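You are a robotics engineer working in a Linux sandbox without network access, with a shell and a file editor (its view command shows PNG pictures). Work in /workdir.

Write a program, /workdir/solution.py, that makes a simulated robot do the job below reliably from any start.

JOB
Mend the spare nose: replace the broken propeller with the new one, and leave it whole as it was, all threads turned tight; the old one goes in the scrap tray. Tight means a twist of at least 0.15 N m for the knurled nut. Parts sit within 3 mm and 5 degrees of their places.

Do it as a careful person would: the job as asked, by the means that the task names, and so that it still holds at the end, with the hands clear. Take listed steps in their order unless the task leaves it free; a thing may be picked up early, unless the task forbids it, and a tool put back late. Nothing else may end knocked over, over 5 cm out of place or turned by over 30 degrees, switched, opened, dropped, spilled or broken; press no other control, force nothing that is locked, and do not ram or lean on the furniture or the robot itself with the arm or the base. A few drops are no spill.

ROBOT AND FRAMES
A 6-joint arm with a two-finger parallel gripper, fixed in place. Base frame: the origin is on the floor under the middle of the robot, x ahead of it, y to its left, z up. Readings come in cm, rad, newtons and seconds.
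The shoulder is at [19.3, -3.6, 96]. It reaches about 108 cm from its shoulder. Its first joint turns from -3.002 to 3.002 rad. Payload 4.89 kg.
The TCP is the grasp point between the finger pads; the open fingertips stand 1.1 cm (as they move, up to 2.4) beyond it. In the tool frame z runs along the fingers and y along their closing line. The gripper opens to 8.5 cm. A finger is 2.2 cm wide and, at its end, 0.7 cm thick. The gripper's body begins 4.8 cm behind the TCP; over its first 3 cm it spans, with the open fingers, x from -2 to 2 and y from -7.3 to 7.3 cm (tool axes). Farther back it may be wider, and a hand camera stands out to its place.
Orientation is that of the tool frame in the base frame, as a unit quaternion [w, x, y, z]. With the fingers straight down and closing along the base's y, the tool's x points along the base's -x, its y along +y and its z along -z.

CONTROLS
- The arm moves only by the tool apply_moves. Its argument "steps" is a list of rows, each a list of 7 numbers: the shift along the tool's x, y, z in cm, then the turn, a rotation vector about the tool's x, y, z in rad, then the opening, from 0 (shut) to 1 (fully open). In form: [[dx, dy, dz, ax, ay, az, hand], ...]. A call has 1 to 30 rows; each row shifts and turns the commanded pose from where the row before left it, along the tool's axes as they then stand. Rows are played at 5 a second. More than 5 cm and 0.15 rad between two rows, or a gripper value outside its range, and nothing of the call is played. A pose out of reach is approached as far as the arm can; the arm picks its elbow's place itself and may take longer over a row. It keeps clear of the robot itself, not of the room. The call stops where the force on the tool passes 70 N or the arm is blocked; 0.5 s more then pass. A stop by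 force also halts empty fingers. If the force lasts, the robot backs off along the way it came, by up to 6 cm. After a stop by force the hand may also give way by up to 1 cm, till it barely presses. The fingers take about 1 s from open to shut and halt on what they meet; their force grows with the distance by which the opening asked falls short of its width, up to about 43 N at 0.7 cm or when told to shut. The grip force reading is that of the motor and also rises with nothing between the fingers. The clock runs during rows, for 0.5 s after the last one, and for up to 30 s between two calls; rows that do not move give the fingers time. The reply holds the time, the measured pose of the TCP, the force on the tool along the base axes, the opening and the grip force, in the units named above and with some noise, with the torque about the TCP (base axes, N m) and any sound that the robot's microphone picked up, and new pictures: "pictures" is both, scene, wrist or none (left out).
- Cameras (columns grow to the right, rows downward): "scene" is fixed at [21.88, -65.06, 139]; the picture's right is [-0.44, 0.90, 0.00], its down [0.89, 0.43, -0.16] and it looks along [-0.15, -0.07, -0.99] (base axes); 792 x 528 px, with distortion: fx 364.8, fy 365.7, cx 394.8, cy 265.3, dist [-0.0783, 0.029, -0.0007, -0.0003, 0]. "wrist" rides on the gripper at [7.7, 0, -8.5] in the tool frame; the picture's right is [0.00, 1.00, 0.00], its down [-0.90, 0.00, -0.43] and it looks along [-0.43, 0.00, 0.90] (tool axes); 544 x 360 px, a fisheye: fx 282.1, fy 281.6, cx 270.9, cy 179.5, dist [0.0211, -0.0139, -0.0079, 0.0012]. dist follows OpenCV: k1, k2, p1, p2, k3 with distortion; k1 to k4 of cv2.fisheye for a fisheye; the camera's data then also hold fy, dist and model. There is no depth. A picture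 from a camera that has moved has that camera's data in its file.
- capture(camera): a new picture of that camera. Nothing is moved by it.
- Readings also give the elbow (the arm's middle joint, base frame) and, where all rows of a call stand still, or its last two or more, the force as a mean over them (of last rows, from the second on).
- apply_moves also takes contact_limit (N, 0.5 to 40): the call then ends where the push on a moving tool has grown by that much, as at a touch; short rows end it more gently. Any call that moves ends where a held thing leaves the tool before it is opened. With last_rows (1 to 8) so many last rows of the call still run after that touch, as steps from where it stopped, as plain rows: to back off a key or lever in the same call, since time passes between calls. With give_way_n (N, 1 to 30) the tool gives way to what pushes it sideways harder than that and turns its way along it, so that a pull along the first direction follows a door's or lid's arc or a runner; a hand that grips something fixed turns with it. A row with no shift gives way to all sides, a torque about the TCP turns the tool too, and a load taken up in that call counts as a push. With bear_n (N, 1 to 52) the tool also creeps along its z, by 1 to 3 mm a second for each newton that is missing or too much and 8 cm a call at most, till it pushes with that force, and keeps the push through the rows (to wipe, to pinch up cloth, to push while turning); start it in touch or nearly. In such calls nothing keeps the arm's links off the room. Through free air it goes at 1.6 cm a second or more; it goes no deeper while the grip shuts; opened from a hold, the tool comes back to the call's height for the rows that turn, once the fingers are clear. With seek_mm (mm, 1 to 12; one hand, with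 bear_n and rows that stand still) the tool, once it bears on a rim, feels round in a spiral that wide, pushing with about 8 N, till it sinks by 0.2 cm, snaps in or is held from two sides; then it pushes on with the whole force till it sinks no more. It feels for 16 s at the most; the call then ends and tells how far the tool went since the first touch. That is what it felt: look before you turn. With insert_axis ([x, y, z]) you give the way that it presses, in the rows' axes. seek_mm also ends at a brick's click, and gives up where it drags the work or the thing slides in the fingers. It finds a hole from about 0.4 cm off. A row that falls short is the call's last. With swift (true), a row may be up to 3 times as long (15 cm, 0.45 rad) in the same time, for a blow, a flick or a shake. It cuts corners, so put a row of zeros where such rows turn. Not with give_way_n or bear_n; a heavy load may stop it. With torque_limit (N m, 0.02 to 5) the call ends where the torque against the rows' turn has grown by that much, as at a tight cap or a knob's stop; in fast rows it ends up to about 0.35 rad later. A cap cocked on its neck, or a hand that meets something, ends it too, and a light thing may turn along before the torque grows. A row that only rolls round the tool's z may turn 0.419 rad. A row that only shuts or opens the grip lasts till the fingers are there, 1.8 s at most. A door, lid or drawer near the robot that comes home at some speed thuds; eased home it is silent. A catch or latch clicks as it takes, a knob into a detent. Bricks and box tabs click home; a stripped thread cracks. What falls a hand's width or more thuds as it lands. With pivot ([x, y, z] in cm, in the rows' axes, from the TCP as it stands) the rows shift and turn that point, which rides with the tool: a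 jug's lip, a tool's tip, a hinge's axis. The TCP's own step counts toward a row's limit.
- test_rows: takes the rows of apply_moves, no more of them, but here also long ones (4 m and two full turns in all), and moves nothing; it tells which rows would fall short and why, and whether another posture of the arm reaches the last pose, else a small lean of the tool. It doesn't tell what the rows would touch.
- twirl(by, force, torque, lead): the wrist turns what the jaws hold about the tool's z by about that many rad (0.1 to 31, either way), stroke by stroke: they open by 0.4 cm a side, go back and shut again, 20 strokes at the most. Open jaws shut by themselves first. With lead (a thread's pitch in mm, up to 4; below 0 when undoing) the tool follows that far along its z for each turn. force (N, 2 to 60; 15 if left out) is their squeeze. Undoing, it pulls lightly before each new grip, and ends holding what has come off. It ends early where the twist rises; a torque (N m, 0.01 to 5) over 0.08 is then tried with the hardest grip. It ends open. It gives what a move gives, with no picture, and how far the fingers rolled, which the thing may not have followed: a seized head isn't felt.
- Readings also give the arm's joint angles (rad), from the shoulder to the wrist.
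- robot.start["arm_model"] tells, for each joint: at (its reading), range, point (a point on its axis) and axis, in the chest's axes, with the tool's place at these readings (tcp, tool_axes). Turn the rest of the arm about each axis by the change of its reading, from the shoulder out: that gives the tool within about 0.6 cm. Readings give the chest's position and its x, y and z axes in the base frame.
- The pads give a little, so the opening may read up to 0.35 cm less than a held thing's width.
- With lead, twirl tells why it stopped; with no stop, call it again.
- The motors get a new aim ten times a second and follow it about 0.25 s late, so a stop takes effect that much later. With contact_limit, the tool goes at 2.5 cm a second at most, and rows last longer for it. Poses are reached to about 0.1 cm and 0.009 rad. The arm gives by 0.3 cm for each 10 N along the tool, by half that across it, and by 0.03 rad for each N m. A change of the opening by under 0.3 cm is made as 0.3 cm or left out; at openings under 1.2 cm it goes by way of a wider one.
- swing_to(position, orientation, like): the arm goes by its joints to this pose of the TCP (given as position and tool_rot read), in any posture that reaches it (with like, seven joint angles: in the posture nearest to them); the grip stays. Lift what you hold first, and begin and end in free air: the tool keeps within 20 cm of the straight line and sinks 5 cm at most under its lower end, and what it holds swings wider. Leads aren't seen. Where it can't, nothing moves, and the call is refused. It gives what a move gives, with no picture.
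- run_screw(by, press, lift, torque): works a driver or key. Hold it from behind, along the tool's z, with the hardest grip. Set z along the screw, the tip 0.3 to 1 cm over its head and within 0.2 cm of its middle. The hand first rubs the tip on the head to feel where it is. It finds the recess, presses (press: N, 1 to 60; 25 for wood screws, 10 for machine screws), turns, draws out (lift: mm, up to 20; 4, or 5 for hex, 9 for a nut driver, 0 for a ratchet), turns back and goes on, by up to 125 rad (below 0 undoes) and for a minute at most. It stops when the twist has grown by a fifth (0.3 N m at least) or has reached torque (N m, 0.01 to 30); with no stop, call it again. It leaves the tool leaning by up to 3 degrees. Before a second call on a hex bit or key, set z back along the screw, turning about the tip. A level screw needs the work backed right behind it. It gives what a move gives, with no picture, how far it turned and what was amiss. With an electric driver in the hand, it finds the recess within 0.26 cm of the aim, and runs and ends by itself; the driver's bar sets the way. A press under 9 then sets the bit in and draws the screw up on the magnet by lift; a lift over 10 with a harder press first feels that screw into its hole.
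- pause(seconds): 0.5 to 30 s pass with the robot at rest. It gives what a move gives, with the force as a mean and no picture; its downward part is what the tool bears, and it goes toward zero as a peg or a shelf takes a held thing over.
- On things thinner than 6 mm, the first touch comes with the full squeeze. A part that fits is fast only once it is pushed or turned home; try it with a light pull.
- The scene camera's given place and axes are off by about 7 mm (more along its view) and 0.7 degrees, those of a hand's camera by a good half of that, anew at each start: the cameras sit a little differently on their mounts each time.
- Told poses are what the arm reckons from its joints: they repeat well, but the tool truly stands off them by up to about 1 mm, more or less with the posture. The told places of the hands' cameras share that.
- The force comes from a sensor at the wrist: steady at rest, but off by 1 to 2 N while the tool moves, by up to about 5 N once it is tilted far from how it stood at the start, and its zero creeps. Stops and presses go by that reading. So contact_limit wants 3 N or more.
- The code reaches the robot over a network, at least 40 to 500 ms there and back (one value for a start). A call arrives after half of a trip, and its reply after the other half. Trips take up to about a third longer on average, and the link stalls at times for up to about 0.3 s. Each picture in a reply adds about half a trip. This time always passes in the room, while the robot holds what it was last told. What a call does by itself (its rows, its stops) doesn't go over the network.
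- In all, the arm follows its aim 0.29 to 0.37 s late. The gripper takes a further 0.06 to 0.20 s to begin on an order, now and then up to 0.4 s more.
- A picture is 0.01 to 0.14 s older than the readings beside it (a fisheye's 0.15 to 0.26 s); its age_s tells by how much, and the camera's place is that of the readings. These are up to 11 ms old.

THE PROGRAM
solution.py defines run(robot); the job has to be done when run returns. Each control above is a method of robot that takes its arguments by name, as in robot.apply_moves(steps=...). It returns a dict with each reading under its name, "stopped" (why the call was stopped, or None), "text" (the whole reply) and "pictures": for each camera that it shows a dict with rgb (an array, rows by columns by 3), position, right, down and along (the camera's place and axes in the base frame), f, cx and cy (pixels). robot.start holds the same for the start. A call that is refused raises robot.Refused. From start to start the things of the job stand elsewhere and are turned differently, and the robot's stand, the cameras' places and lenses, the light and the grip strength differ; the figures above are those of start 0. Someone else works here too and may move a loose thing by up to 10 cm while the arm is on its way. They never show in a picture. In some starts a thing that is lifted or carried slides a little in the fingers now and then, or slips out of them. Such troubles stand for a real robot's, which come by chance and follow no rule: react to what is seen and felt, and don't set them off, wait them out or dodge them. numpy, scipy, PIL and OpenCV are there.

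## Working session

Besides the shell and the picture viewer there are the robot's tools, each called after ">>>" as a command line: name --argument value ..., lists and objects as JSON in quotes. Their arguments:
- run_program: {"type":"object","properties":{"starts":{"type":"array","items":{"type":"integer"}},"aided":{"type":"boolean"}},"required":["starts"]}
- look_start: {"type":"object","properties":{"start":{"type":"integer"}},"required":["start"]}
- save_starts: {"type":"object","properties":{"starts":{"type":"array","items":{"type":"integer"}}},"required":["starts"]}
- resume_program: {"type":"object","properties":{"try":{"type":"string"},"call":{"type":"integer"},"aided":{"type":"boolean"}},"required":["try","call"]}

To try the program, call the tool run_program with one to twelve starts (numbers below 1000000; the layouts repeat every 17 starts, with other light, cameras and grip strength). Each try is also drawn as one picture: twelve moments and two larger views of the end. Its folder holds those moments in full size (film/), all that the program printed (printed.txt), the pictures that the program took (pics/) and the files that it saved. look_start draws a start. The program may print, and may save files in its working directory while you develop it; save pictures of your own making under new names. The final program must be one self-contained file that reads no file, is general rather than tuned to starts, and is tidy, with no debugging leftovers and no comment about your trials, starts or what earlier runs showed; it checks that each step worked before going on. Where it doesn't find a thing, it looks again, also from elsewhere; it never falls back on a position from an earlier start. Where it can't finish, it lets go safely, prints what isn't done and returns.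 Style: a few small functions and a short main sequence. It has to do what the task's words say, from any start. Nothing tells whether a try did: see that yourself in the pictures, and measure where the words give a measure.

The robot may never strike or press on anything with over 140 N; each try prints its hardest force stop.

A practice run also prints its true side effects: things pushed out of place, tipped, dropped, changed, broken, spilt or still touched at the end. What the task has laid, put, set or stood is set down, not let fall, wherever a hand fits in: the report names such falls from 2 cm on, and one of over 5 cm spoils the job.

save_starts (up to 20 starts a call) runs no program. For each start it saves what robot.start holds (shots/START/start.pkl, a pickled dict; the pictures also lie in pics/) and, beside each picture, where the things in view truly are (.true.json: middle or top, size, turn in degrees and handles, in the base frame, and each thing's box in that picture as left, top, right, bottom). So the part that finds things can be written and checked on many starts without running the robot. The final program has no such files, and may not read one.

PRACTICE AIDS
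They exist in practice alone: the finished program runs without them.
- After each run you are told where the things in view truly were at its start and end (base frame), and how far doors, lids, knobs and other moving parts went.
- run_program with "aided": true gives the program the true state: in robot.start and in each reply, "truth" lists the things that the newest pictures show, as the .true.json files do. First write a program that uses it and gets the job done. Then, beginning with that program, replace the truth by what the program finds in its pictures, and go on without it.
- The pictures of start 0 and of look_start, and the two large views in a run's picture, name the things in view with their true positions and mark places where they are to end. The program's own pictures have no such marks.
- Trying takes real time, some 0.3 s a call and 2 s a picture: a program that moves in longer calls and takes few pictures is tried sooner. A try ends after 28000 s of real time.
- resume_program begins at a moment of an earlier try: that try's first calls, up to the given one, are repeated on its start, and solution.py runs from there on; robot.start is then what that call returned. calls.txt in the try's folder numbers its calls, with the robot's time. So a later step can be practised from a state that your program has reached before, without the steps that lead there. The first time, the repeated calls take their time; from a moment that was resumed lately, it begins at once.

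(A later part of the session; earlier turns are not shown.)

```bash
cd /workdir; ls; ls runs; cat dev/cam.py; cat dev/aid2.py
```

```text
dev
pics
runs
shots
solution.py
start0
002_start0
003_start0
004_start0
005_start0
006_start0
007_start0
008_start0
009_start0
010_start0
011_start0
012_start0
013_start10
014_start10
015_start1
015_start2
015_start3
015_start4
016_start10
016_start11
016_start15
016_start5
016_start6
016_start7
016_start8
016_start9
import numpy as np, cv2, pickle
from scipy.spatial.transform import Rotation as Rot
from scipy.optimize import least_squares
class View:
    def __init__(s,pic,mount=None):
        s.pic=pic; s.rgb=pic['rgb']
        s.K=np.array([[pic['f'],0,pic['cx']],[0,pic.get('fy',pic['f']),pic['cy']],[0,0,1.]])
        s.D=np.array(pic['dist'],float); s.fish=pic['model']=='fisheye'
        s.R0=Rot.from_matrix(np.array([pic['right'],pic['down'],pic['along']],float).T).as_matrix(); s.c0=np.array(pic['position'],float)
        s.set(np.zeros(6) if mount is None else mount)
    def set(s,m):
        s.c=s.c0+s.R0@m[:3]; s.R=s.R0@Rot.from_rotvec(m[3:]).as_matrix()
    def local(s,px):
        px=np.asarray(px,float).reshape(-1,1,2)
        n=(cv2.fisheye.undistortPoints(px,s.K,s.D) if s.fish else cv2.undistortPoints(px,s.K,s.D)).reshape(-1,2)
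        d=np.c_[n,np.ones(len(n))]; return d/np.linalg.norm(d,axis=1)[:,None]
    def rays(s,px): return s.local(px)@s.R.T
    def at(s,px,z):
        d=s.rays(px); return s.c+d*((z-s.c[2])/d[:,2])[:,None]
    def px(s,P):
        q=(np.asarray(P,float).reshape(-1,3)-s.c)@s.R
        if s.fish:
            r=np.hypot(q[:,0],q[:,1])+1e-12; t=np.arctan2(r,q[:,2]); k=s.D
            n=q[:,:2]*(t*(1+k[0]*t**2+k[1]*t**4+k[2]*t**6+k[3]*t**8)/r)[:,None]
            return n*[s.K[0,0],s.K[1,1]]+s.K[:2,2]
        return cv2.projectPoints(q,np.zeros(3),np.zeros(3),s.K,s.D)[0].reshape(-1,2)
    def top(s,c,z,half,res,yaw=0):
        n=int(half/res); g=np.arange(-n,n+1)*res
        X,Y=np.meshgrid(g,-g); cs,sn=np.cos(yaw),np.sin(yaw)
        P=np.stack([c[0]+cs*X-sn*Y,c[1]+sn*X+cs*Y,np.full_like(X,z)],-1)
        m=s.px(P).astype(np.float32).reshape(*X.shape,2)
        return cv2.remap(s.rgb,m[...,0],m[...,1],cv2.INTER_CUBIC)
def tri(views,pxs):
    A=np.zeros((3,3)); b=np.zeros(3)
    for v,p in zip(views,pxs):
        d=v.rays(p)[0]; M=np.eye(3)-np.outer(d,d); A+=M; b+=M@v.c
    return np.linalg.solve(A,b)
def calibrate(views,verbose=False):
    sift=cv2.SIFT_create(contrastThreshold=0.02,enable_precise_upscale=True)
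    F=[]
    for v in views:
        g=cv2.cvtColor(v.rgb,cv2.COLOR_RGB2GRAY)
        k,d=sift.detectAndCompute(g,None)
        p=np.array([x.pt for x in k]); F.append((p,v.local(p),d))
    pairs=[]
    for i in range(len(views)):
        for j in range(i):
            ms=[m for m,n in cv2.BFMatcher().knnMatch(F[i][2],F[j][2],k=2) if m.distance<0.7*n.distance]
            a=np.array([m.queryIdx for m in ms],int); b=np.array([m.trainIdx for m in ms],int)
            ok=np.linalg.norm(F[i][0][a]-F[j][0][b],axis=1)>3
            pairs.append([i,j,F[i][1][a[ok]],F[j][1][b[ok]]])
    def errs(m):
        for v in views: v.set(m)
        out=[]
        for i,j,a,b in pairs:
            A=a@views[i].R.T; B=b@views[j].R.T; t=views[i].c-views[j].c
            na,nb=np.cross(t,A),np.cross(t,B)
            out.append(282*np.sum(na*B,1)/np.sqrt(np.sum(na*na,1)+np.sum(nb*nb,1)))
        return out
    m=np.zeros(6)
    for lim,sc in((12,2),(2,0.4),(1,0.3)):
        for p,e in zip(pairs,errs(m)): k=abs(e)<lim; p[2],p[3]=p[2][k],p[3][k]
        r=least_squares(lambda m:np.r_[np.concatenate(errs(m)),m[:3]*0.5,m[3:]*20],m,loss='cauchy',f_scale=sc,x_scale=[1,1,1,.03,.03,.03]); m=r.x
    e=np.concatenate(errs(m))
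    if verbose: print([len(p[2]) for p in pairs],'rms',e.std().round(3),'sd',(np.sqrt(np.diag(np.linalg.inv(r.jac.T@r.jac)))*e.std()).round(4))
    return m
def L(f,m=None):
    d=pickle.load(open(f,'rb')); v=View(d['pic'],m); v.d=d; return v
import numpy as np, cv2, pickle
from scipy.spatial.transform import Rotation as Rot
Z=np.array([0,0,1.])
import builtins
LOG=open('log.txt','w')
def print(*a): builtins.print(*a,file=LOG,flush=True)
def down(yaw,tilt=0.0):
    return Rot.from_euler('z',yaw).as_matrix()@Rot.from_euler('y',-tilt).as_matrix()@np.diag([-1.,1,-1])
def way(h): return np.array([np.cos(h),np.sin(h),0])
def at(p,z): return np.array([p[0],p[1],z],float)
def quat(R):
    x,y,z,w=Rot.from_matrix(R).as_quat(); return [float(w),float(x),float(y),float(z)]
def fk(start,q):
    m=start['arm_model']; p=np.array(m['tcp']); R=np.array(m['tool_axes']).T
    for k in reversed(range(7)):
        turn=Rot.from_rotvec(np.array(m['axis'][k])*(q[k]-m['at'][k])).as_matrix()
        p=m['point'][k]+turn@(p-m['point'][k]); R=turn@R
    A=np.array(start['chest axes']).T
    return start['chest position']+A@p,A@R
def brief(r):
    return [l for l in r['text'].split('\n') if l.split(':')[0] not in('elbow','joint angles','chest position','chest axes','clock','position','torque','wrist_force','finger_gap','gripper_force','tool_rot',"joints allow a turn about the tool's z of",'mean force') and 'changed by as much' not in l]
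class Arm:
    def __init__(s,robot): s.r=robot; s.last=robot.start; s.hand=1.0; s.n=0; s.T={}
    @property
    def p(s): return np.array(s.last['position'],float)
    @property
    def R(s):
        w,x,y,z=s.last['tool_rot']; return Rot.from_quat([x,y,z,w]).as_matrix()
    def call(s,name,**k):
        s.last=l=getattr(s.r,name)(**k)
        print(name[:5],l.get('clock'),l.get('position'),l.get('wrist_force'),l.get('torque'),l.get('finger_gap'),bool(l.get('stopped')),*brief(l)); return l
    def go(s,p,R=None,hand=None,step=4.0,still=1,**k):
        if hand is not None: s.hand=hand
        p0,R0=s.p,s.R; R=R0 if R is None else R; p=np.array(p,float)
        rv=Rot.from_matrix(R0.T@R).as_rotvec(); q=s.last['joint angles']
        dq1=np.arctan2(p[1],p[0])-np.arctan2(p0[1],p0[0])
        if abs(q[6]+dq1+rv[2])>3.0 and np.linalg.norm(rv)>1: rv=rv*(1-2*np.pi/np.linalg.norm(rv))
        n=max(1,int(np.ceil(max(np.linalg.norm(p-p0)/step,np.linalg.norm(rv)/0.14))))
        rows=[[*map(float,(R0@Rot.from_rotvec(rv*i/n).as_matrix()).T@(p-p0)/n),*map(float,rv/n),s.hand] for i in range(n)]
        rows+=[[0,0,0,0,0,0,s.hand]]*still
        for i in range(0,len(rows),30):
            s.call('apply_moves',steps=rows[i:i+30],**k)
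            if s.last['stopped']: break
        if not s.last['stopped'] and (np.linalg.norm(s.p-p)>1 or Rot.from_matrix(s.R.T@R).magnitude()>0.1): raise RuntimeError('not reached')
    def grip(s,h):
        s.hand=h; s.call('apply_moves',steps=[[0,0,0,0,0,0,h]]*3)
    def snap(s,name,cam='wrist'):
        r=s.r.capture(camera=cam); s.n+=1
        pickle.dump(dict(pic=r['pictures'][cam],p=s.p,R=s.R,truth=r.get('truth'),gap=s.last['finger_gap']),open('%02d_%s.pkl'%(s.n,name),'wb'))
        for t in r.get('truth',[]):
            if 'centre' in t and 'yaw' in t: s.T[t['name']]=t
    def rel(s,name):
        t=s.T[name]; print('   INHAND',name,(s.R.T@(t['centre']-s.p)).round(2),'tilt',t['tilt'],'yaw',t['yaw'],'heading',round(np.degrees(np.arctan2(-s.R[1,0],-s.R[0,0]))))
def run(robot):
    a=Arm(robot)
    for t in robot.start['truth']:
        if 'centre' in t: a.T[t['name']]=t
    N=at(a.T['spinner cone']['centre'],0); b=np.arctan2(N[1],N[0]); h=np.radians(a.T['broken propeller']['yaw']+90)
    q0=robot.start['joint angles']
    if q0[1]<-0.6:
        for q1,q2 in ((q0[0],-0.1),((q0[0]+b-0.2)/2,-0.1),(b-0.2,-0.1)):
            q=np.array([q1,q2,0,1.3,q2+1.3,np.pi/2,0]); p,R=fk(robot.start,q)
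            a.call('swing_to',position=p.tolist(),orientation=quat(R),like=q.tolist())
    u=way(h); v=way(h+np.pi/2); R0=down(h); R1=down(h-np.pi/2)
    a.go(at(N-8*way(b),112),down(b)); a.snap('over')
    a.go(at(N-6*u,104),down(h+0.8)); a.snap('cal')
    a.go(at(N-6*u,104),down(h-0.8)); a.snap('cal')
    a.go(at(N-6*u,104),down(h)); a.snap('cal')
    a.go(at(N-7*u,96),down(h,0.5)); a.snap('cal')
    a.go(at(N,95),R0,hand=0.66); a.snap('cal')
    a.go(at(N,95),R1); a.snap('cal')
    def held(name,w):
        a.snap('held'); a.rel(name)
        if abs(a.last['finger_gap']-w)>0.3:
            a.call('pause',seconds=2); a.snap('lost'); a.snap('lost','scene'); builtins.print('LOST',name,a.p,a.T[name]); raise SystemExit
    def held2(name,w,P,R):
        a.go(P,R)
        if a.last['finger_gap']<1: held(name,w)
    def carry(name,w,P,R,z):
        a.go(at(a.p,91),step=1); held(name,w)
        held2(name,w,at(P,91),R)
        if z<91: a.go(at(P,z),R)
        held(name,w)
    def park(name,w,P,R,z,op):
        carry(name,w,P,R,z+1.2)
        a.go(at(P,z-1),R,step=0.15,contact_limit=4,still=0); zz=a.p[2]
        a.grip(op); a.go(at(P,zz+5),R); a.snap('parked'); print('PARKED',a.T[name]); a.go(at(P,92),R); return zz
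    def fetch(name,R,z,op):
        P=a.T[name]['centre']; a.go(at(a.p,92)); a.go(at(P,92),R,hand=op); a.snap('far'); P=a.T[name]['centre']
        a.go(at(P,z+5),R); a.snap('near'); P=a.T[name]['centre']
        a.go(at(P,z),R,step=0.5,contact_limit=4); a.grip(0); a.snap('grip'); a.rel(name)
    def fit(name,w,R,z):
        carry(name,w,N,R,90.2)
        a.go(at(N,z-0.6),R,step=0.15,contact_limit=4,still=0)
        if a.p[2]>z+0.5: a.call('apply_moves',steps=[[0,0,0,0,0,0,0]]*3,bear_n=6,seek_mm=4)
        a.snap('fitted'); a.rel(name)
    try:
        a.go(at(N,87.4),R1,step=0.5,contact_limit=5); a.grip(0); a.snap('grip'); a.rel('spinner cone')
        a.go(at(a.p,89),step=0.2)
        zc=park('spinner cone',4,N-14.4*u-6.3*v,R1,77.6,0.62)
        a.go(at(N,91),R1,hand=0.45); a.snap('nut'); a.grip(0); a.go(at(N,88),R1,step=0.15,contact_limit=4,still=0); print('TIP',a.p[2]); a.go(at(N,90.5),R1); a.grip(0.42)
        a.go(at(N,87.3),R1,step=0.5,contact_limit=5); a.grip(0)
        a.call('apply_moves',steps=[[0,0,0,0,0,-0.1,0]]*8)
        for i in range(4):
            a.call('twirl',by=-25,force=20,lead=-1.0)
            if a.last['finger_gap']<2.6: break
        a.go(at(a.p,90),step=0.3)
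        zn=park('knurled nut',2.42,N-14.4*u+3.2*v,R1,77.3,0.42)
        a.go(at(N,91),R1); a.snap('washer'); a.go(at(N,86.9),R1,step=0.5,contact_limit=5); a.grip(0); a.go(at(a.p,90),step=0.3)
        zw=park('thick washer',2.1,N-14.4*u-1.7*v,R1,77.3,0.4)
        a.go(at(N,91),R1); a.snap('old'); a.go(at(N,85.95),R1,step=0.5,contact_limit=5); a.grip(0); a.go(at(a.p,90),step=0.3)
        T=a.T['scrap tray']; ty=np.radians(T['yaw']+90)
        a.go(at(a.p,91)); held('broken propeller',1.9)
        C=np.array(T['centre']); W=at(C,0)-[6,0,0]; W=np.array([6,0,0])+W*min(1,84/np.linalg.norm(W))
        a.go(at(W,91),down(ty)); a.snap('tray'); held('broken propeller',1.9); T=a.T['scrap tray']; ty=np.radians(T['yaw']+90)
        P=at(T['centre'],77)-2.5*way(ty); out=way(np.arctan2(P[1],P[0]-6))
        for lean in (0,0.12,0.24,0.36,0.48):
            RT=down(ty); RT=RT@Rot.from_rotvec([-lean*np.sign(RT[:,1]@out),0,0]).as_matrix()
            r=robot.test_rows(steps=[[*map(float,a.R.T@(at(P+1.5*out,82)-a.p)),*map(float,Rot.from_matrix(a.R.T@RT).as_rotvec()),0]])
            print(lean,{k:v for k,v in r.items() if k!='pictures'})
            if 'short by' not in r['text']: break
        P=P-2*RT[:,2]+2*np.array([0,0,-1])
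        a.go(at(P,82),RT,contact_limit=8); held('broken propeller',1.9)
        a.go(at(P,75.5),RT,step=0.3,contact_limit=4,still=0); a.grip(0.34); a.go(at(P,82),RT); a.snap('intray'); print('PARKED',a.T['broken propeller']); a.go(at(W,91),down(ty))
        a.go(at(N,92),R1); a.snap('bare')
        fetch('new propeller',R0,78.6,0.42); a.go(at(a.p,80.5),step=0.3)
        fit('new propeller',1.9,R1,86); a.grip(0.42); a.go(at(N,93)); a.snap('on'); print(a.T['new propeller'])
        fetch('thick washer',R1,zw+0.05,0.4); fit('thick washer',2.1,R1,86.9); a.grip(0.42); a.go(at(N,93)); a.snap('on')
        fetch('knurled nut',R1,zn+0.05,0.42); fit('knurled nut',2.42,R1,88.2)
        for i in range(4):
            a.call('twirl',by=25,force=20,lead=1.0,torque=0.3)
            if a.last['stopped']: break
        a.go(at(N,93),R1,hand=0.45); a.snap('on'); print(a.T['new propeller'],a.T['knurled nut'])
        fetch('spinner cone',R1,zc,0.62); fit('spinner cone',4,R1,87.5)
        a.call('apply_moves',steps=[[0,0,0,0,0,0,0]]*8,bear_n=24)
        a.call('apply_moves',steps=[[0,0,0,0,0,0,0]]*8,bear_n=1); a.grip(0.66); a.go(at(N,95)); a.snap('end')
    except SystemExit: pass
```

```bash
cd /workdir; ls runs/016_start15; cat runs/016_start15/log.txt | cut -c1-260 | head -150
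```

```text
01_over.pkl
02_cal.pkl
03_cal.pkl
04_cal.pkl
05_cal.pkl
06_cal.pkl
07_cal.pkl
08_grip.pkl
09_held.pkl
10_held.pkl
11_parked.pkl
12_nut.pkl
13_held.pkl
14_held.pkl
15_parked.pkl
16_washer.pkl
17_held.pkl
18_held.pkl
19_parked.pkl
20_old.pkl
21_held.pkl
22_tray.pkl
23_held.pkl
24_held.pkl
25_intray.pkl
26_bare.pkl
27_far.pkl
28_near.pkl
29_grip.pkl
30_held.pkl
31_held.pkl
32_fitted.pkl
33_on.pkl
34_far.pkl
35_near.pkl
36_grip.pkl
37_held.pkl
38_held.pkl
39_fitted.pkl
40_on.pkl
41_far.pkl
42_near.pkl
43_grip.pkl
44_held.pkl
45_held.pkl
46_fitted.pkl
47_on.pkl
48_far.pkl
49_near.pkl
50_grip.pkl
51_held.pkl
52_held.pkl
53_fitted.pkl
54_end.pkl
calls.txt
film
film.png
log.txt
pics
printed.txt
solution.py
apply 3.5 [18.58, -77.71, 111.91] [0.1, 0.4, 0.5] [-0.05, -0.01, 0.02] 8.51 False
apply 7.2 [16.18, -81.26, 104.06] [-0.2, 0.2, 0.5] [-0.01, -0.05, 0.02] 8.51 False
apply 11.4 [16.18, -81.24, 103.93] [-0.1, 0.2, -0.2] [-0.01, -0.02, 0.01] 8.51 False
apply 14.4 [16.18, -81.23, 104.05] [-0.6, 0.6, 0.4] [-0.09, -0.08, 0.01] 8.51 False
apply 17.1 [15.4, -80.59, 96.01] [0.3, -1.0, -0.1] [0.09, 0.03, 0.04] 8.51 False
apply 19.6 [20.49, -85.44, 94.99] [-0.4, 0.2, 0.4] [-0.03, -0.06, 0.02] 5.63 False
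apply 23.8 [20.39, -85.56, 94.97] [-0.3, 0.4, -0.3] [-0.02, -0.03, 0.02] 5.63 False
apply 28.8 [20.4, -85.56, 87.48] [-0.2, 0.2, -0.2] [-0.02, -0.04, 0.04] 5.63 False
apply 31.0 [20.36, -85.52, 87.51] [-2.7, 3.1, 1.9] [-0.03, -0.07, 0.03] 4.0 False
   INHAND spinner cone [0.04 0.01 0.71] tilt 0 yaw -135.0 heading -135
apply 34.3 [20.39, -85.6, 88.94] [-0.2, 0.4, -0.2] [-0.06, -0.05, 0.01] 4.0 False heard: pop
apply 36.1 [20.38, -85.55, 91.02] [-0.3, 0.4, -0.1] [-0.02, -0.06, -0.01] 4.0 False
   INHAND spinner cone [0.05 0.12 0.72] tilt 0 yaw -135.0 heading -135
apply 38.8 [5.69, -79.72, 91.02] [0.1, -0.2, 0.2] [0.03, 0.02, 0.04] 4.0 False
apply 40.8 [5.78, -79.79, 78.79] [-0.3, 0.4, 0.1] [-0.05, -0.05, 0.03] 4.0 False
   INHAND spinner cone [0.08 0.09 0.69] tilt 0 yaw -135.0 heading -135
apply 44.0 [5.79, -79.74, 77.78] [-0.6, 0.3, 0.7] [-0.04, -0.07, 0.02] 4.0 True
apply 45.8 [5.79, -79.74, 77.77] [-0.1, 0.4, 0.0] [-0.03, -0.02, 0.01] 5.29 False
apply 47.4 [5.77, -79.81, 82.79] [0.2, 0.3, 0.0] [-0.03, 0.01, 0.0] 5.29 False
PARKED {'name': 'spinner cone', 'centre': [5.9, -79.7, 77.1], 'size': [4.0, 4.0, 4.6], 'yaw': -135.0, 'tilt': 0, 'foot_top_z': [74.8, 79.3]}
apply 49.8 [5.75, -79.78, 92.03] [-0.4, 0.1, 0.0] [0.01, -0.07, 0.0] 5.29 False
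apply 51.8 [20.46, -85.44, 90.92] [-0.5, 0.4, 0.5] [-0.07, -0.07, 0.02] 3.89 False
apply 54.6 [20.46, -85.44, 90.91] [-0.4, 0.4, 0.1] [-0.06, -0.05, 0.01] 0.0 False
apply 58.2 [20.46, -85.43, 89.43] [0.0, -0.2, 1.1] [0.01, -0.01, 0.01] 0.0 True
TIP 89.43
apply 59.6 [20.4, -85.53, 90.46] [-0.3, 0.6, -0.3] [-0.07, -0.06, 0.02] 0.0 False
apply 61.7 [20.4, -85.53, 90.45] [-0.1, 0.9, -0.2] [-0.12, -0.01, 0.03] 3.61 False
apply 64.4 [20.36, -85.52, 87.34] [-0.3, 0.5, 0.2] [-0.08, -0.04, 0.03] 3.61 False
apply 66.6 [20.34, -85.5, 87.35] [-1.2, 1.4, 0.3] [-0.02, 0.02, 0.04] 2.37 False
apply 69.3 [20.34, -85.49, 87.36] [-0.2, 0.2, -0.1] [-0.01, -0.03, 0.03] 2.37 False
twirl 137.0 [20.33, -85.51, 87.64] [-0.1, 0.0, 0.4] [-0.01, -0.03, 0.01] 3.56 False fingers rolled: -15.184 strokes: 6
twirl 213.1 [20.37, -85.5, 87.95] [0.0, 0.3, 0.2] [-0.01, -0.01, 0.01] 3.56 False fingers rolled: -15.708 strokes: 6
twirl 245.7 [20.36, -85.55, 88.58] [-0.1, 0.2, -0.3] [-0.01, -0.01, 0.01] 2.37 True fingers rolled: -6.283 strokes: 3 stopped: it has come off its thread and is still held
apply 247.9 [20.36, -85.53, 90.0] [-0.2, 0.1, -0.3] [0.01, -0.04, 0.0] 2.37 False
apply 249.3 [20.36, -85.53, 91.0] [-0.4, 0.4, -0.2] [-0.03, -0.05, 0.0] 2.37 False
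   INHAND knurled nut [-0.04 -0.04  1.9 ] tilt 0 yaw -119.0 heading 61
apply 256.0 [12.44, -73.07, 90.97] [-0.2, 0.0, -0.4] [0.03, -0.04, 0.02] 2.37 False
apply 258.1 [12.46, -73.07, 78.51] [-0.5, 0.0, 0.2] [0.02, -0.08, 0.01] 2.37 False
   INHAND knurled nut [0.01 0.04 1.81] tilt 0 yaw 45.0 heading -135
apply 261.6 [12.45, -73.09, 77.25] [0.0, 0.0, 0.7] [-0.01, 0.0, 0.02] 2.37 True
apply 263.6 [12.45, -73.09, 77.25] [0.3, 0.4, 0.5] [-0.04, 0.03, 0.02] 3.56 False
apply 265.3 [12.54, -72.99, 82.27] [0.5, 0.2, 0.0] [-0.02, 0.05, 0.0] 3.56 False
PARKED {'name': 'knurled nut', 'centre': [12.5, -73.1, 75.3], 'size': [2.5, 2.4, 1.0], 'yaw': 45.0, 'tilt': 0, 'foot_top_z': [74.8, 75.8]}
apply 267.6 [12.43, -73.05, 91.99] [-0.2, -0.1, -0.1] [0.04, -0.04, 0.01] 3.56 False
apply 269.6 [20.44, -85.53, 90.99] [0.1, 0.0, 0.3] [0.01, 0.01, 0.01] 3.56 False
apply 273.2 [20.39, -85.51, 86.96] [0.1, 0.2, 0.3] [0.0, 0.0, 0.02] 3.56 False
apply 275.4 [20.39, -85.51, 86.97] [0.4, -0.2, 0.4] [0.06, 0.04, 0.02] 2.07 False
apply 278.8 [20.38, -85.48, 90.0] [-0.2, -0.1, -0.3] [0.06, -0.04, 0.0] 2.07 False
apply 280.2 [20.4, -85.48, 90.99] [0.0, -0.1, -0.4] [0.04, -0.02, 0.01] 2.07 False
   INHAND thick washer [-0.02  0.02  2.19] tilt 0 yaw -135.0 heading -135
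apply 282.8 [8.95, -76.45, 91.03] [0.3, -0.1, 0.2] [0.04, 0.03, 0.01] 2.07 False
apply 284.8 [8.99, -76.61, 78.49] [0.1, 0.4, 0.2] [-0.03, 0.0, 0.02] 2.07 False
   INHAND thick washer [0.01 0.   2.19] tilt 0 yaw -135.0 heading -135
apply 288.5 [9.08, -76.57, 77.39] [0.1, -0.3, 0.8] [0.04, 0.0, 0.01] 2.07 True
apply 290.5 [9.08, -76.57, 77.39] [0.1, -0.2, 0.2] [0.05, -0.02, 0.03] 3.4 False
apply 292.1 [8.97, -76.47, 82.37] [0.0, 0.4, 0.0] [-0.05, 0.0, 0.01] 3.4 False
PARKED {'name': 'thick washer', 'centre': [9.1, -76.6, 75.1], 'size': [2.2, 2.1, 0.7], 'yaw': -135.0, 'tilt': 0, 'foot_top_z': [74.8, 75.5]}
apply 294.4 [9.06, -76.56, 91.98] [0.0, 0.2, -0.2] [-0.01, -0.01, -0.01] 3.4 False
apply 296.5 [20.44, -85.54, 90.98] [0.1, 0.1, 0.3] [0.0, 0.01, 0.02] 3.4 False
apply 300.4 [20.4, -85.55, 85.95] [0.1, -0.1, 0.3] [0.03, 0.02, 0.02] 3.4 False
apply 302.7 [20.38, -85.53, 85.98] [-0.4, 0.3, 1.1] [0.06, 0.06, 0.02] 1.89 False
apply 306.6 [20.41, -85.53, 90.03] [0.5, 0.3, -0.2] [-0.02, 0.05, 0.01] 1.89 False
apply 308.1 [20.37, -85.51, 90.97] [0.0, -0.2, -0.2] [0.05, -0.02, -0.01] 1.89 False
   INHAND broken propeller [-1.32  0.07  2.07] tilt 0 yaw -135.0 heading -135
apply 312.4 [6.82, -83.98, 91.07] [0.4, 0.2, 0.0] [0.0, 0.04, 0.03] 1.89 False
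   INHAND broken propeller [-1.43 -0.01  2.06] tilt 0 yaw -40.0 heading -40
0 {'stopped': None, 'text': 'would fall short: row 1 (row 1: joint 3 at its end (1 is at the shoulder); short by 7.1 cm and 0.0 rad; no clear posture reaches the last pose from here; it does with the tool turned by [-0.524, -0.052, 0.0] rad about the base axes
0.12 {'stopped': None, 'text': 'would fall short: row 1 (row 1: joint 3 at its end (1 is at the shoulder); short by 4.8 cm and 0.035 rad; no clear posture reaches the last pose from here; it does with the tool turned by [-0.524, -0.052, 0.052] rad about the ba
0.24 {'stopped': None, 'text': 'would fall short: row 1 (row 1: joint 3 at its end (1 is at the shoulder); short by 1.2 cm and 0.017 rad; no clear posture reaches the last pose from here; it does with the tool turned by [-0.506, -0.035, 0.087] rad about the ba
0.36 {'stopped': None, 'text': 'every row is in reach', 'every row is in reach': '', 'truth': [{'name': 'new propeller', 'centre': [27.5, -71.4, 76.5], 'size': [20.3, 2.0, 1.0], 'yaw': -45.0, 'tilt': 0, 'foot_top_z': [76.0, 77.0]}, {'name': 'thick washer', 'ce
apply 322.1 [5.49, -95.37, 81.98] [0.0, 0.5, -0.3] [-0.09, 0.01, 0.04] 1.89 False
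   INHAND broken propeller [-1.4   0.1   1.86] tilt 21 yaw -40.0 heading -40
apply 327.2 [5.39, -95.5, 77.21] [0.0, 0.1, 0.6] [-0.01, 0.02, 0.02] 1.89 True
apply 329.2 [5.38, -95.49, 77.29] [-0.2, -0.4, 2.1] [0.07, 0.07, 0.01] 2.88 False
apply 330.9 [5.49, -95.3, 81.97] [-0.1, 0.3, 0.2] [-0.01, -0.02, 0.02] 2.92 False
PARKED {'name': 'broken propeller', 'centre': [5.9, -97.1, 74.9], 'size': [17.6, 2.0, 1.0], 'yaw': -40.0, 'tilt': 0, 'foot_top_z': [74.4, 75.4]}
apply 333.4 [6.75, -83.93, 90.94] [0.0, 0.1, -0.1] [0.03, -0.04, -0.01] 2.92 False
apply 337.1 [20.48, -85.51, 91.95] [-0.3, -0.1, 0.3] [0.03, -0.04, 0.0] 2.92 False
apply 339.1 [20.47, -85.51, 91.96] [0.2, 0.2, 0.4] [0.0, 0.01, 0.01] 2.92 False
apply 342.7 [27.51, -71.42, 92.09] [0.0, -0.3, 0.7] [0.05, -0.01, 0.02] 3.61 False
apply 345.0 [27.44, -71.36, 83.65] [0.0, 0.2, 0.5] [0.0, -0.01, 0.02] 3.61 False
apply 349.0 [27.52, -71.41, 78.59] [0.2, 0.2, 0.5] [-0.02, 0.03, 0.0] 3.61 False
apply 351.4 [27.51, -71.4, 78.6] [0.2, 0.1, 0.6] [-0.01, 0.02, 0.01] 1.89 False
   INHAND new propeller [0.08 0.07 2.1 ] tilt 0 yaw -45.0 heading -45
apply 354.5 [27.52, -71.4, 80.5] [0.0, 0.2, -0.2] [0.02, -0.05, 0.01] 1.89 False
apply 357.9 [27.51, -71.45, 90.96] [0.2, 0.1, 0.2] [0.02, 0.01, 0.01] 1.89 False
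   INHAND new propeller [0.04 0.03 2.16] tilt 0 yaw -45.0 heading -45
apply 362.1 [20.42, -85.47, 90.9] [0.2, 0.6, -0.1] [-0.06, 0.0, 0.01] 1.89 False
apply 363.5 [20.42, -85.48, 90.19] [-0.1, 0.4, -0.3] [-0.04, -0.01, 0.01] 1.89 False
   INHAND new propeller [0.12 0.01 2.09] tilt 0 yaw -135.0 heading -135
apply 366.8 [20.34, -85.55, 89.41] [0.0, -0.1, -0.3] [-0.01, 0.03, 0.02] 1.89 True
apply 376.1 [20.29, -85.48, 86.03] [-0.6, -1.6, 0.9] [0.03, -0.05, 0.0] 1.89 True the tool went since the first touch: [-0.06, 0.07, 0.01] stopped in row 3: it sank and bears again, or is held from two sides; the commanded pose is now the measured one
   INHAND new propeller [ 0.16 -0.01  2.13] tilt 1 yaw -135.0 heading -135
apply 378.6 [20.3, -85.48, 86.03] [0.1, 0.2, 0.3] [0.01, -0.02, 0.0] 3.61 False
apply 380.3 [20.36, -85.55, 92.98] [0.0, 0.3, -0.4] [-0.02, -0.01, 0.01] 3.61 False
{'name': 'new propeller', 'centre': [20.4, -85.4, 83.9], 'size': [20.3, 2.0, 1.0], 'yaw': -135.0, 'tilt': 0, 'foot_top_z': [83.4, 84.4]}
apply 382.3 [20.36, -85.54, 92.02] [-0.2, 0.2, 0.4] [0.0, -0.06, 0.01] 3.61 False
apply 384.3 [9.06, -76.52, 92.0] [0.4, 0.4, 0.0] [-0.01, 0.03, -0.01] 3.31 False
apply 386.6 [9.16, -76.68, 82.38] [-0.1, 0.2, 0.7] [0.0, -0.03, 0.01] 3.31 False
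apply 390.4 [9.02, -76.69, 77.55] [0.0, 0.2, 0.3] [-0.01, -0.05, 0.03] 3.31 False
apply 392.5 [9.02, -76.7, 77.57] [-0.2, 0.2, 0.4] [-0.01, -0.05, 0.03] 2.07 False
   INHAND thick washer [0.19 0.06 2.37] tilt 0 yaw -135.0 heading -135
apply 397.1 [9.09, -76.5, 90.96] [0.2, 0.2, 0.1] [-0.02, -0.01, 0.02] 2.07 False
   INHAND thick washer [0.07 0.08 2.46] tilt 0 yaw -135.0 heading -135
apply 399.7 [20.43, -85.58, 91.0] [-0.2, 0.3, 0.1] [-0.05, -0.06, 0.0] 2.07 False
apply 401.1 [20.36, -85.43, 90.26] [0.2, 0.3, 0.1] [-0.03, 0.0, 0.02] 2.07 False
   INHAND thick washer [0.13 0.07 2.46] tilt 1 yaw -135.0 heading -135
apply 407.3 [20.32, -85.5, 87.18] [-0.4, -0.3, 1.1] [-0.03, -0.07, 0.0] 2.07 True
   INHAND thick washer [ 0.14 -0.02  2.38] tilt 1 yaw -135.0 heading -135
apply 409.8 [20.32, -85.5, 87.18] [0.0, -0.1, 0.5] [0.03, -0.02, 0.01] 3.61 False
apply 411.5 [20.43, -85.49, 92.99] [-0.2, 0.0, 0.3] [0.0, -0.06, 0.0] 3.61 False
apply 413.4 [20.45, -85.49, 92.01] [0.4, 0.8, 0.3] [-0.1, 0.04, 0.02] 3.61 False
apply 415.4 [12.54, -73.08, 91.97] [0.3, 0.3, -0.1] [-0.02, -0.01, 0.04] 3.61 False
apply 417.8 [12.48, -73.18, 82.32] [0.2, 0.5, 0.3] [-0.07, 0.0, 0.01] 3.61 False
apply 421.8 [12.55, -73.09, 77.31] [0.0, 0.6, 0.1] [-0.09, -0.02, 0.01] 3.61 False
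apply 423.9 [12.55, -73.09, 77.32] [0.1, 0.5, 0.2] [-0.07, -0.02, 0.01] 2.37 False
   INHAND knurled nut [-0.11  0.04  2.02] tilt 0 yaw 45.0 heading -135
apply 428.5 [12.56, -73.05, 90.97] [0.5, 0.2, -0.2] [0.0, 0.04, 0.01] 2.37 False
   INHAND knurled nut [-0.02  0.07  1.97] tilt 0 yaw 45.0 heading -135
apply 431.1 [20.46, -85.44, 91.06] [-0.3, 0.3, 0.2] [-0.01, -0.07, 0.01] 2.37 False
apply 432.5 [20.4, -85.54, 90.23] [0.1, 0.2, 0.1] [-0.03, -0.01, 0.01] 2.37 False
   INHAND knurled nut [-0.05  0.04  2.03] tilt 0 yaw 45.0 heading -135
apply 435.7 [20.41, -85.52, 89.34] [0.3, 0.7, -0.1] [-0.05, 0.03, 0.0] 2.37 True
apply 454.3 [20.4, -85.46, 88.15] [-1.9, 14.1, 5.2] [0.13, -0.04, -0.01] 2.37 False the tool went since the first touch: [0.01, -0.01, -0.09]
   INHAND knurled nut [-0.04  0.04  1.95] tilt 0 yaw 45.0 heading -136
twirl 519.1 [20.34, -85.52, 87.79] [0.2, 0.5, 0.2] [-0.05, 0.01, 0.0] 3.56 False fingers rolled: 17.453 strokes: 7
twirl 581.8 [20.34, -85.48, 87.59] [0.4, 0.2, -0.1] [-0.02, 0.03, 0.0] 3.56 False fingers rolled: 15.708 strokes: 6
twirl 618.0 [20.34, -85.42, 87.61] [0.2, 0.6, 0.1] [-0.08, 0.0, -0.02] 3.56 True fingers rolled: 4.503 strokes: 4 stopped: the twist at the wrist rose to the torque asked for
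apply 620.5 [20.33, -85.47, 93.01] [0.3, 0.7, 0.1] [-0.09, 0.03, 0.0] 3.89 False
{'name': 'new propeller', 'centre': [20.4, -85.4, 83.9], 'size': [20.3, 2.0, 1.0], 'yaw': -135.0, 'tilt': 0, 'foot_top_z': [83.4, 84.4]} {'name': 'knurled nut', 'centre': [20.4, -85.5, 85.6], 'size': [2.5, 2.4, 1.0], 'yaw': 58.0, 'tilt': 0, 'foot_top_z': [85.1
apply 622.5 [20.36, -85.48, 92.0] [0.2, 0.3, 0.2] [-0.02, 0.01, -0.01] 3.89 False
apply 624.5 [5.9, -79.69, 92.04] [0.4, 0.4, 0.4] [-0.02, 0.02, 0.01] 5.29 False
apply 626.8 [5.95, -79.65, 82.76] [0.4, 0.4, 1.0] [-0.01, 0.06, -0.01] 5.29 False
apply 630.5 [5.83, -79.75, 77.75] [0.2, 0.4, 0.4] [-0.04, 0.03, 0.01] 5.29 False
apply 632.9 [5.83, -79.75, 77.78] [0.6, 0.2, 0.8] [-0.02, 0.07, 0.0] 4.0 False
   INHAND spinner cone [0.01 0.09 0.68] tilt 0 yaw -135.0 heading -135
apply 637.4 [5.83, -79.7, 90.96] [0.0, 0.6, 0.6] [-0.07, -0.04, -0.02] 4.0 False
   INHAND spinner cone [0.05 0.05 0.76] tilt 0 yaw -135.0 heading -135
apply 639.9 [20.41, -85.51, 91.04] [-0.4, 0.6, 0.3] [-0.06, -0.06, 0.0] 4.0 False
apply 641.4 [20.4, -85.53, 90.22] [0.1, 0.8, 0.4] [-0.08, -0.01, 0.0] 4.0 False
   INHAND spinner cone [0.09 0.05 0.72] tilt 0 yaw -136.0 heading -135
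apply 647.1 [20.41, -85.52, 87.64] [0.5, 0.3, 1.2] [-0.03, 0.04, 0.0] 4.0 True
   INHAND spinner cone [ 0.01 -0.02  0.74] tilt 0 yaw -135.0 heading -135
apply 650.2 [20.38, -85.5, 87.54] [-0.3, 5.9, 24.4] [0.19, -0.05, 0.01] 4.0 False heard: snap
apply 652.8 [20.37, -85.51, 87.54] [-0.6, 1.2, 0.4] [-0.12, -0.09, -0.02] 4.0 False
apply 654.8 [20.37, -85.51, 87.48] [0.1, 0.4, 0.7] [-0.02, 0.01, 0.01] 5.68 False
apply 656.5 [20.38, -85.53, 94.99] [0.5, 0.7, 0.1] [-0.08, 0.04, 0.0] 5.68 False
```

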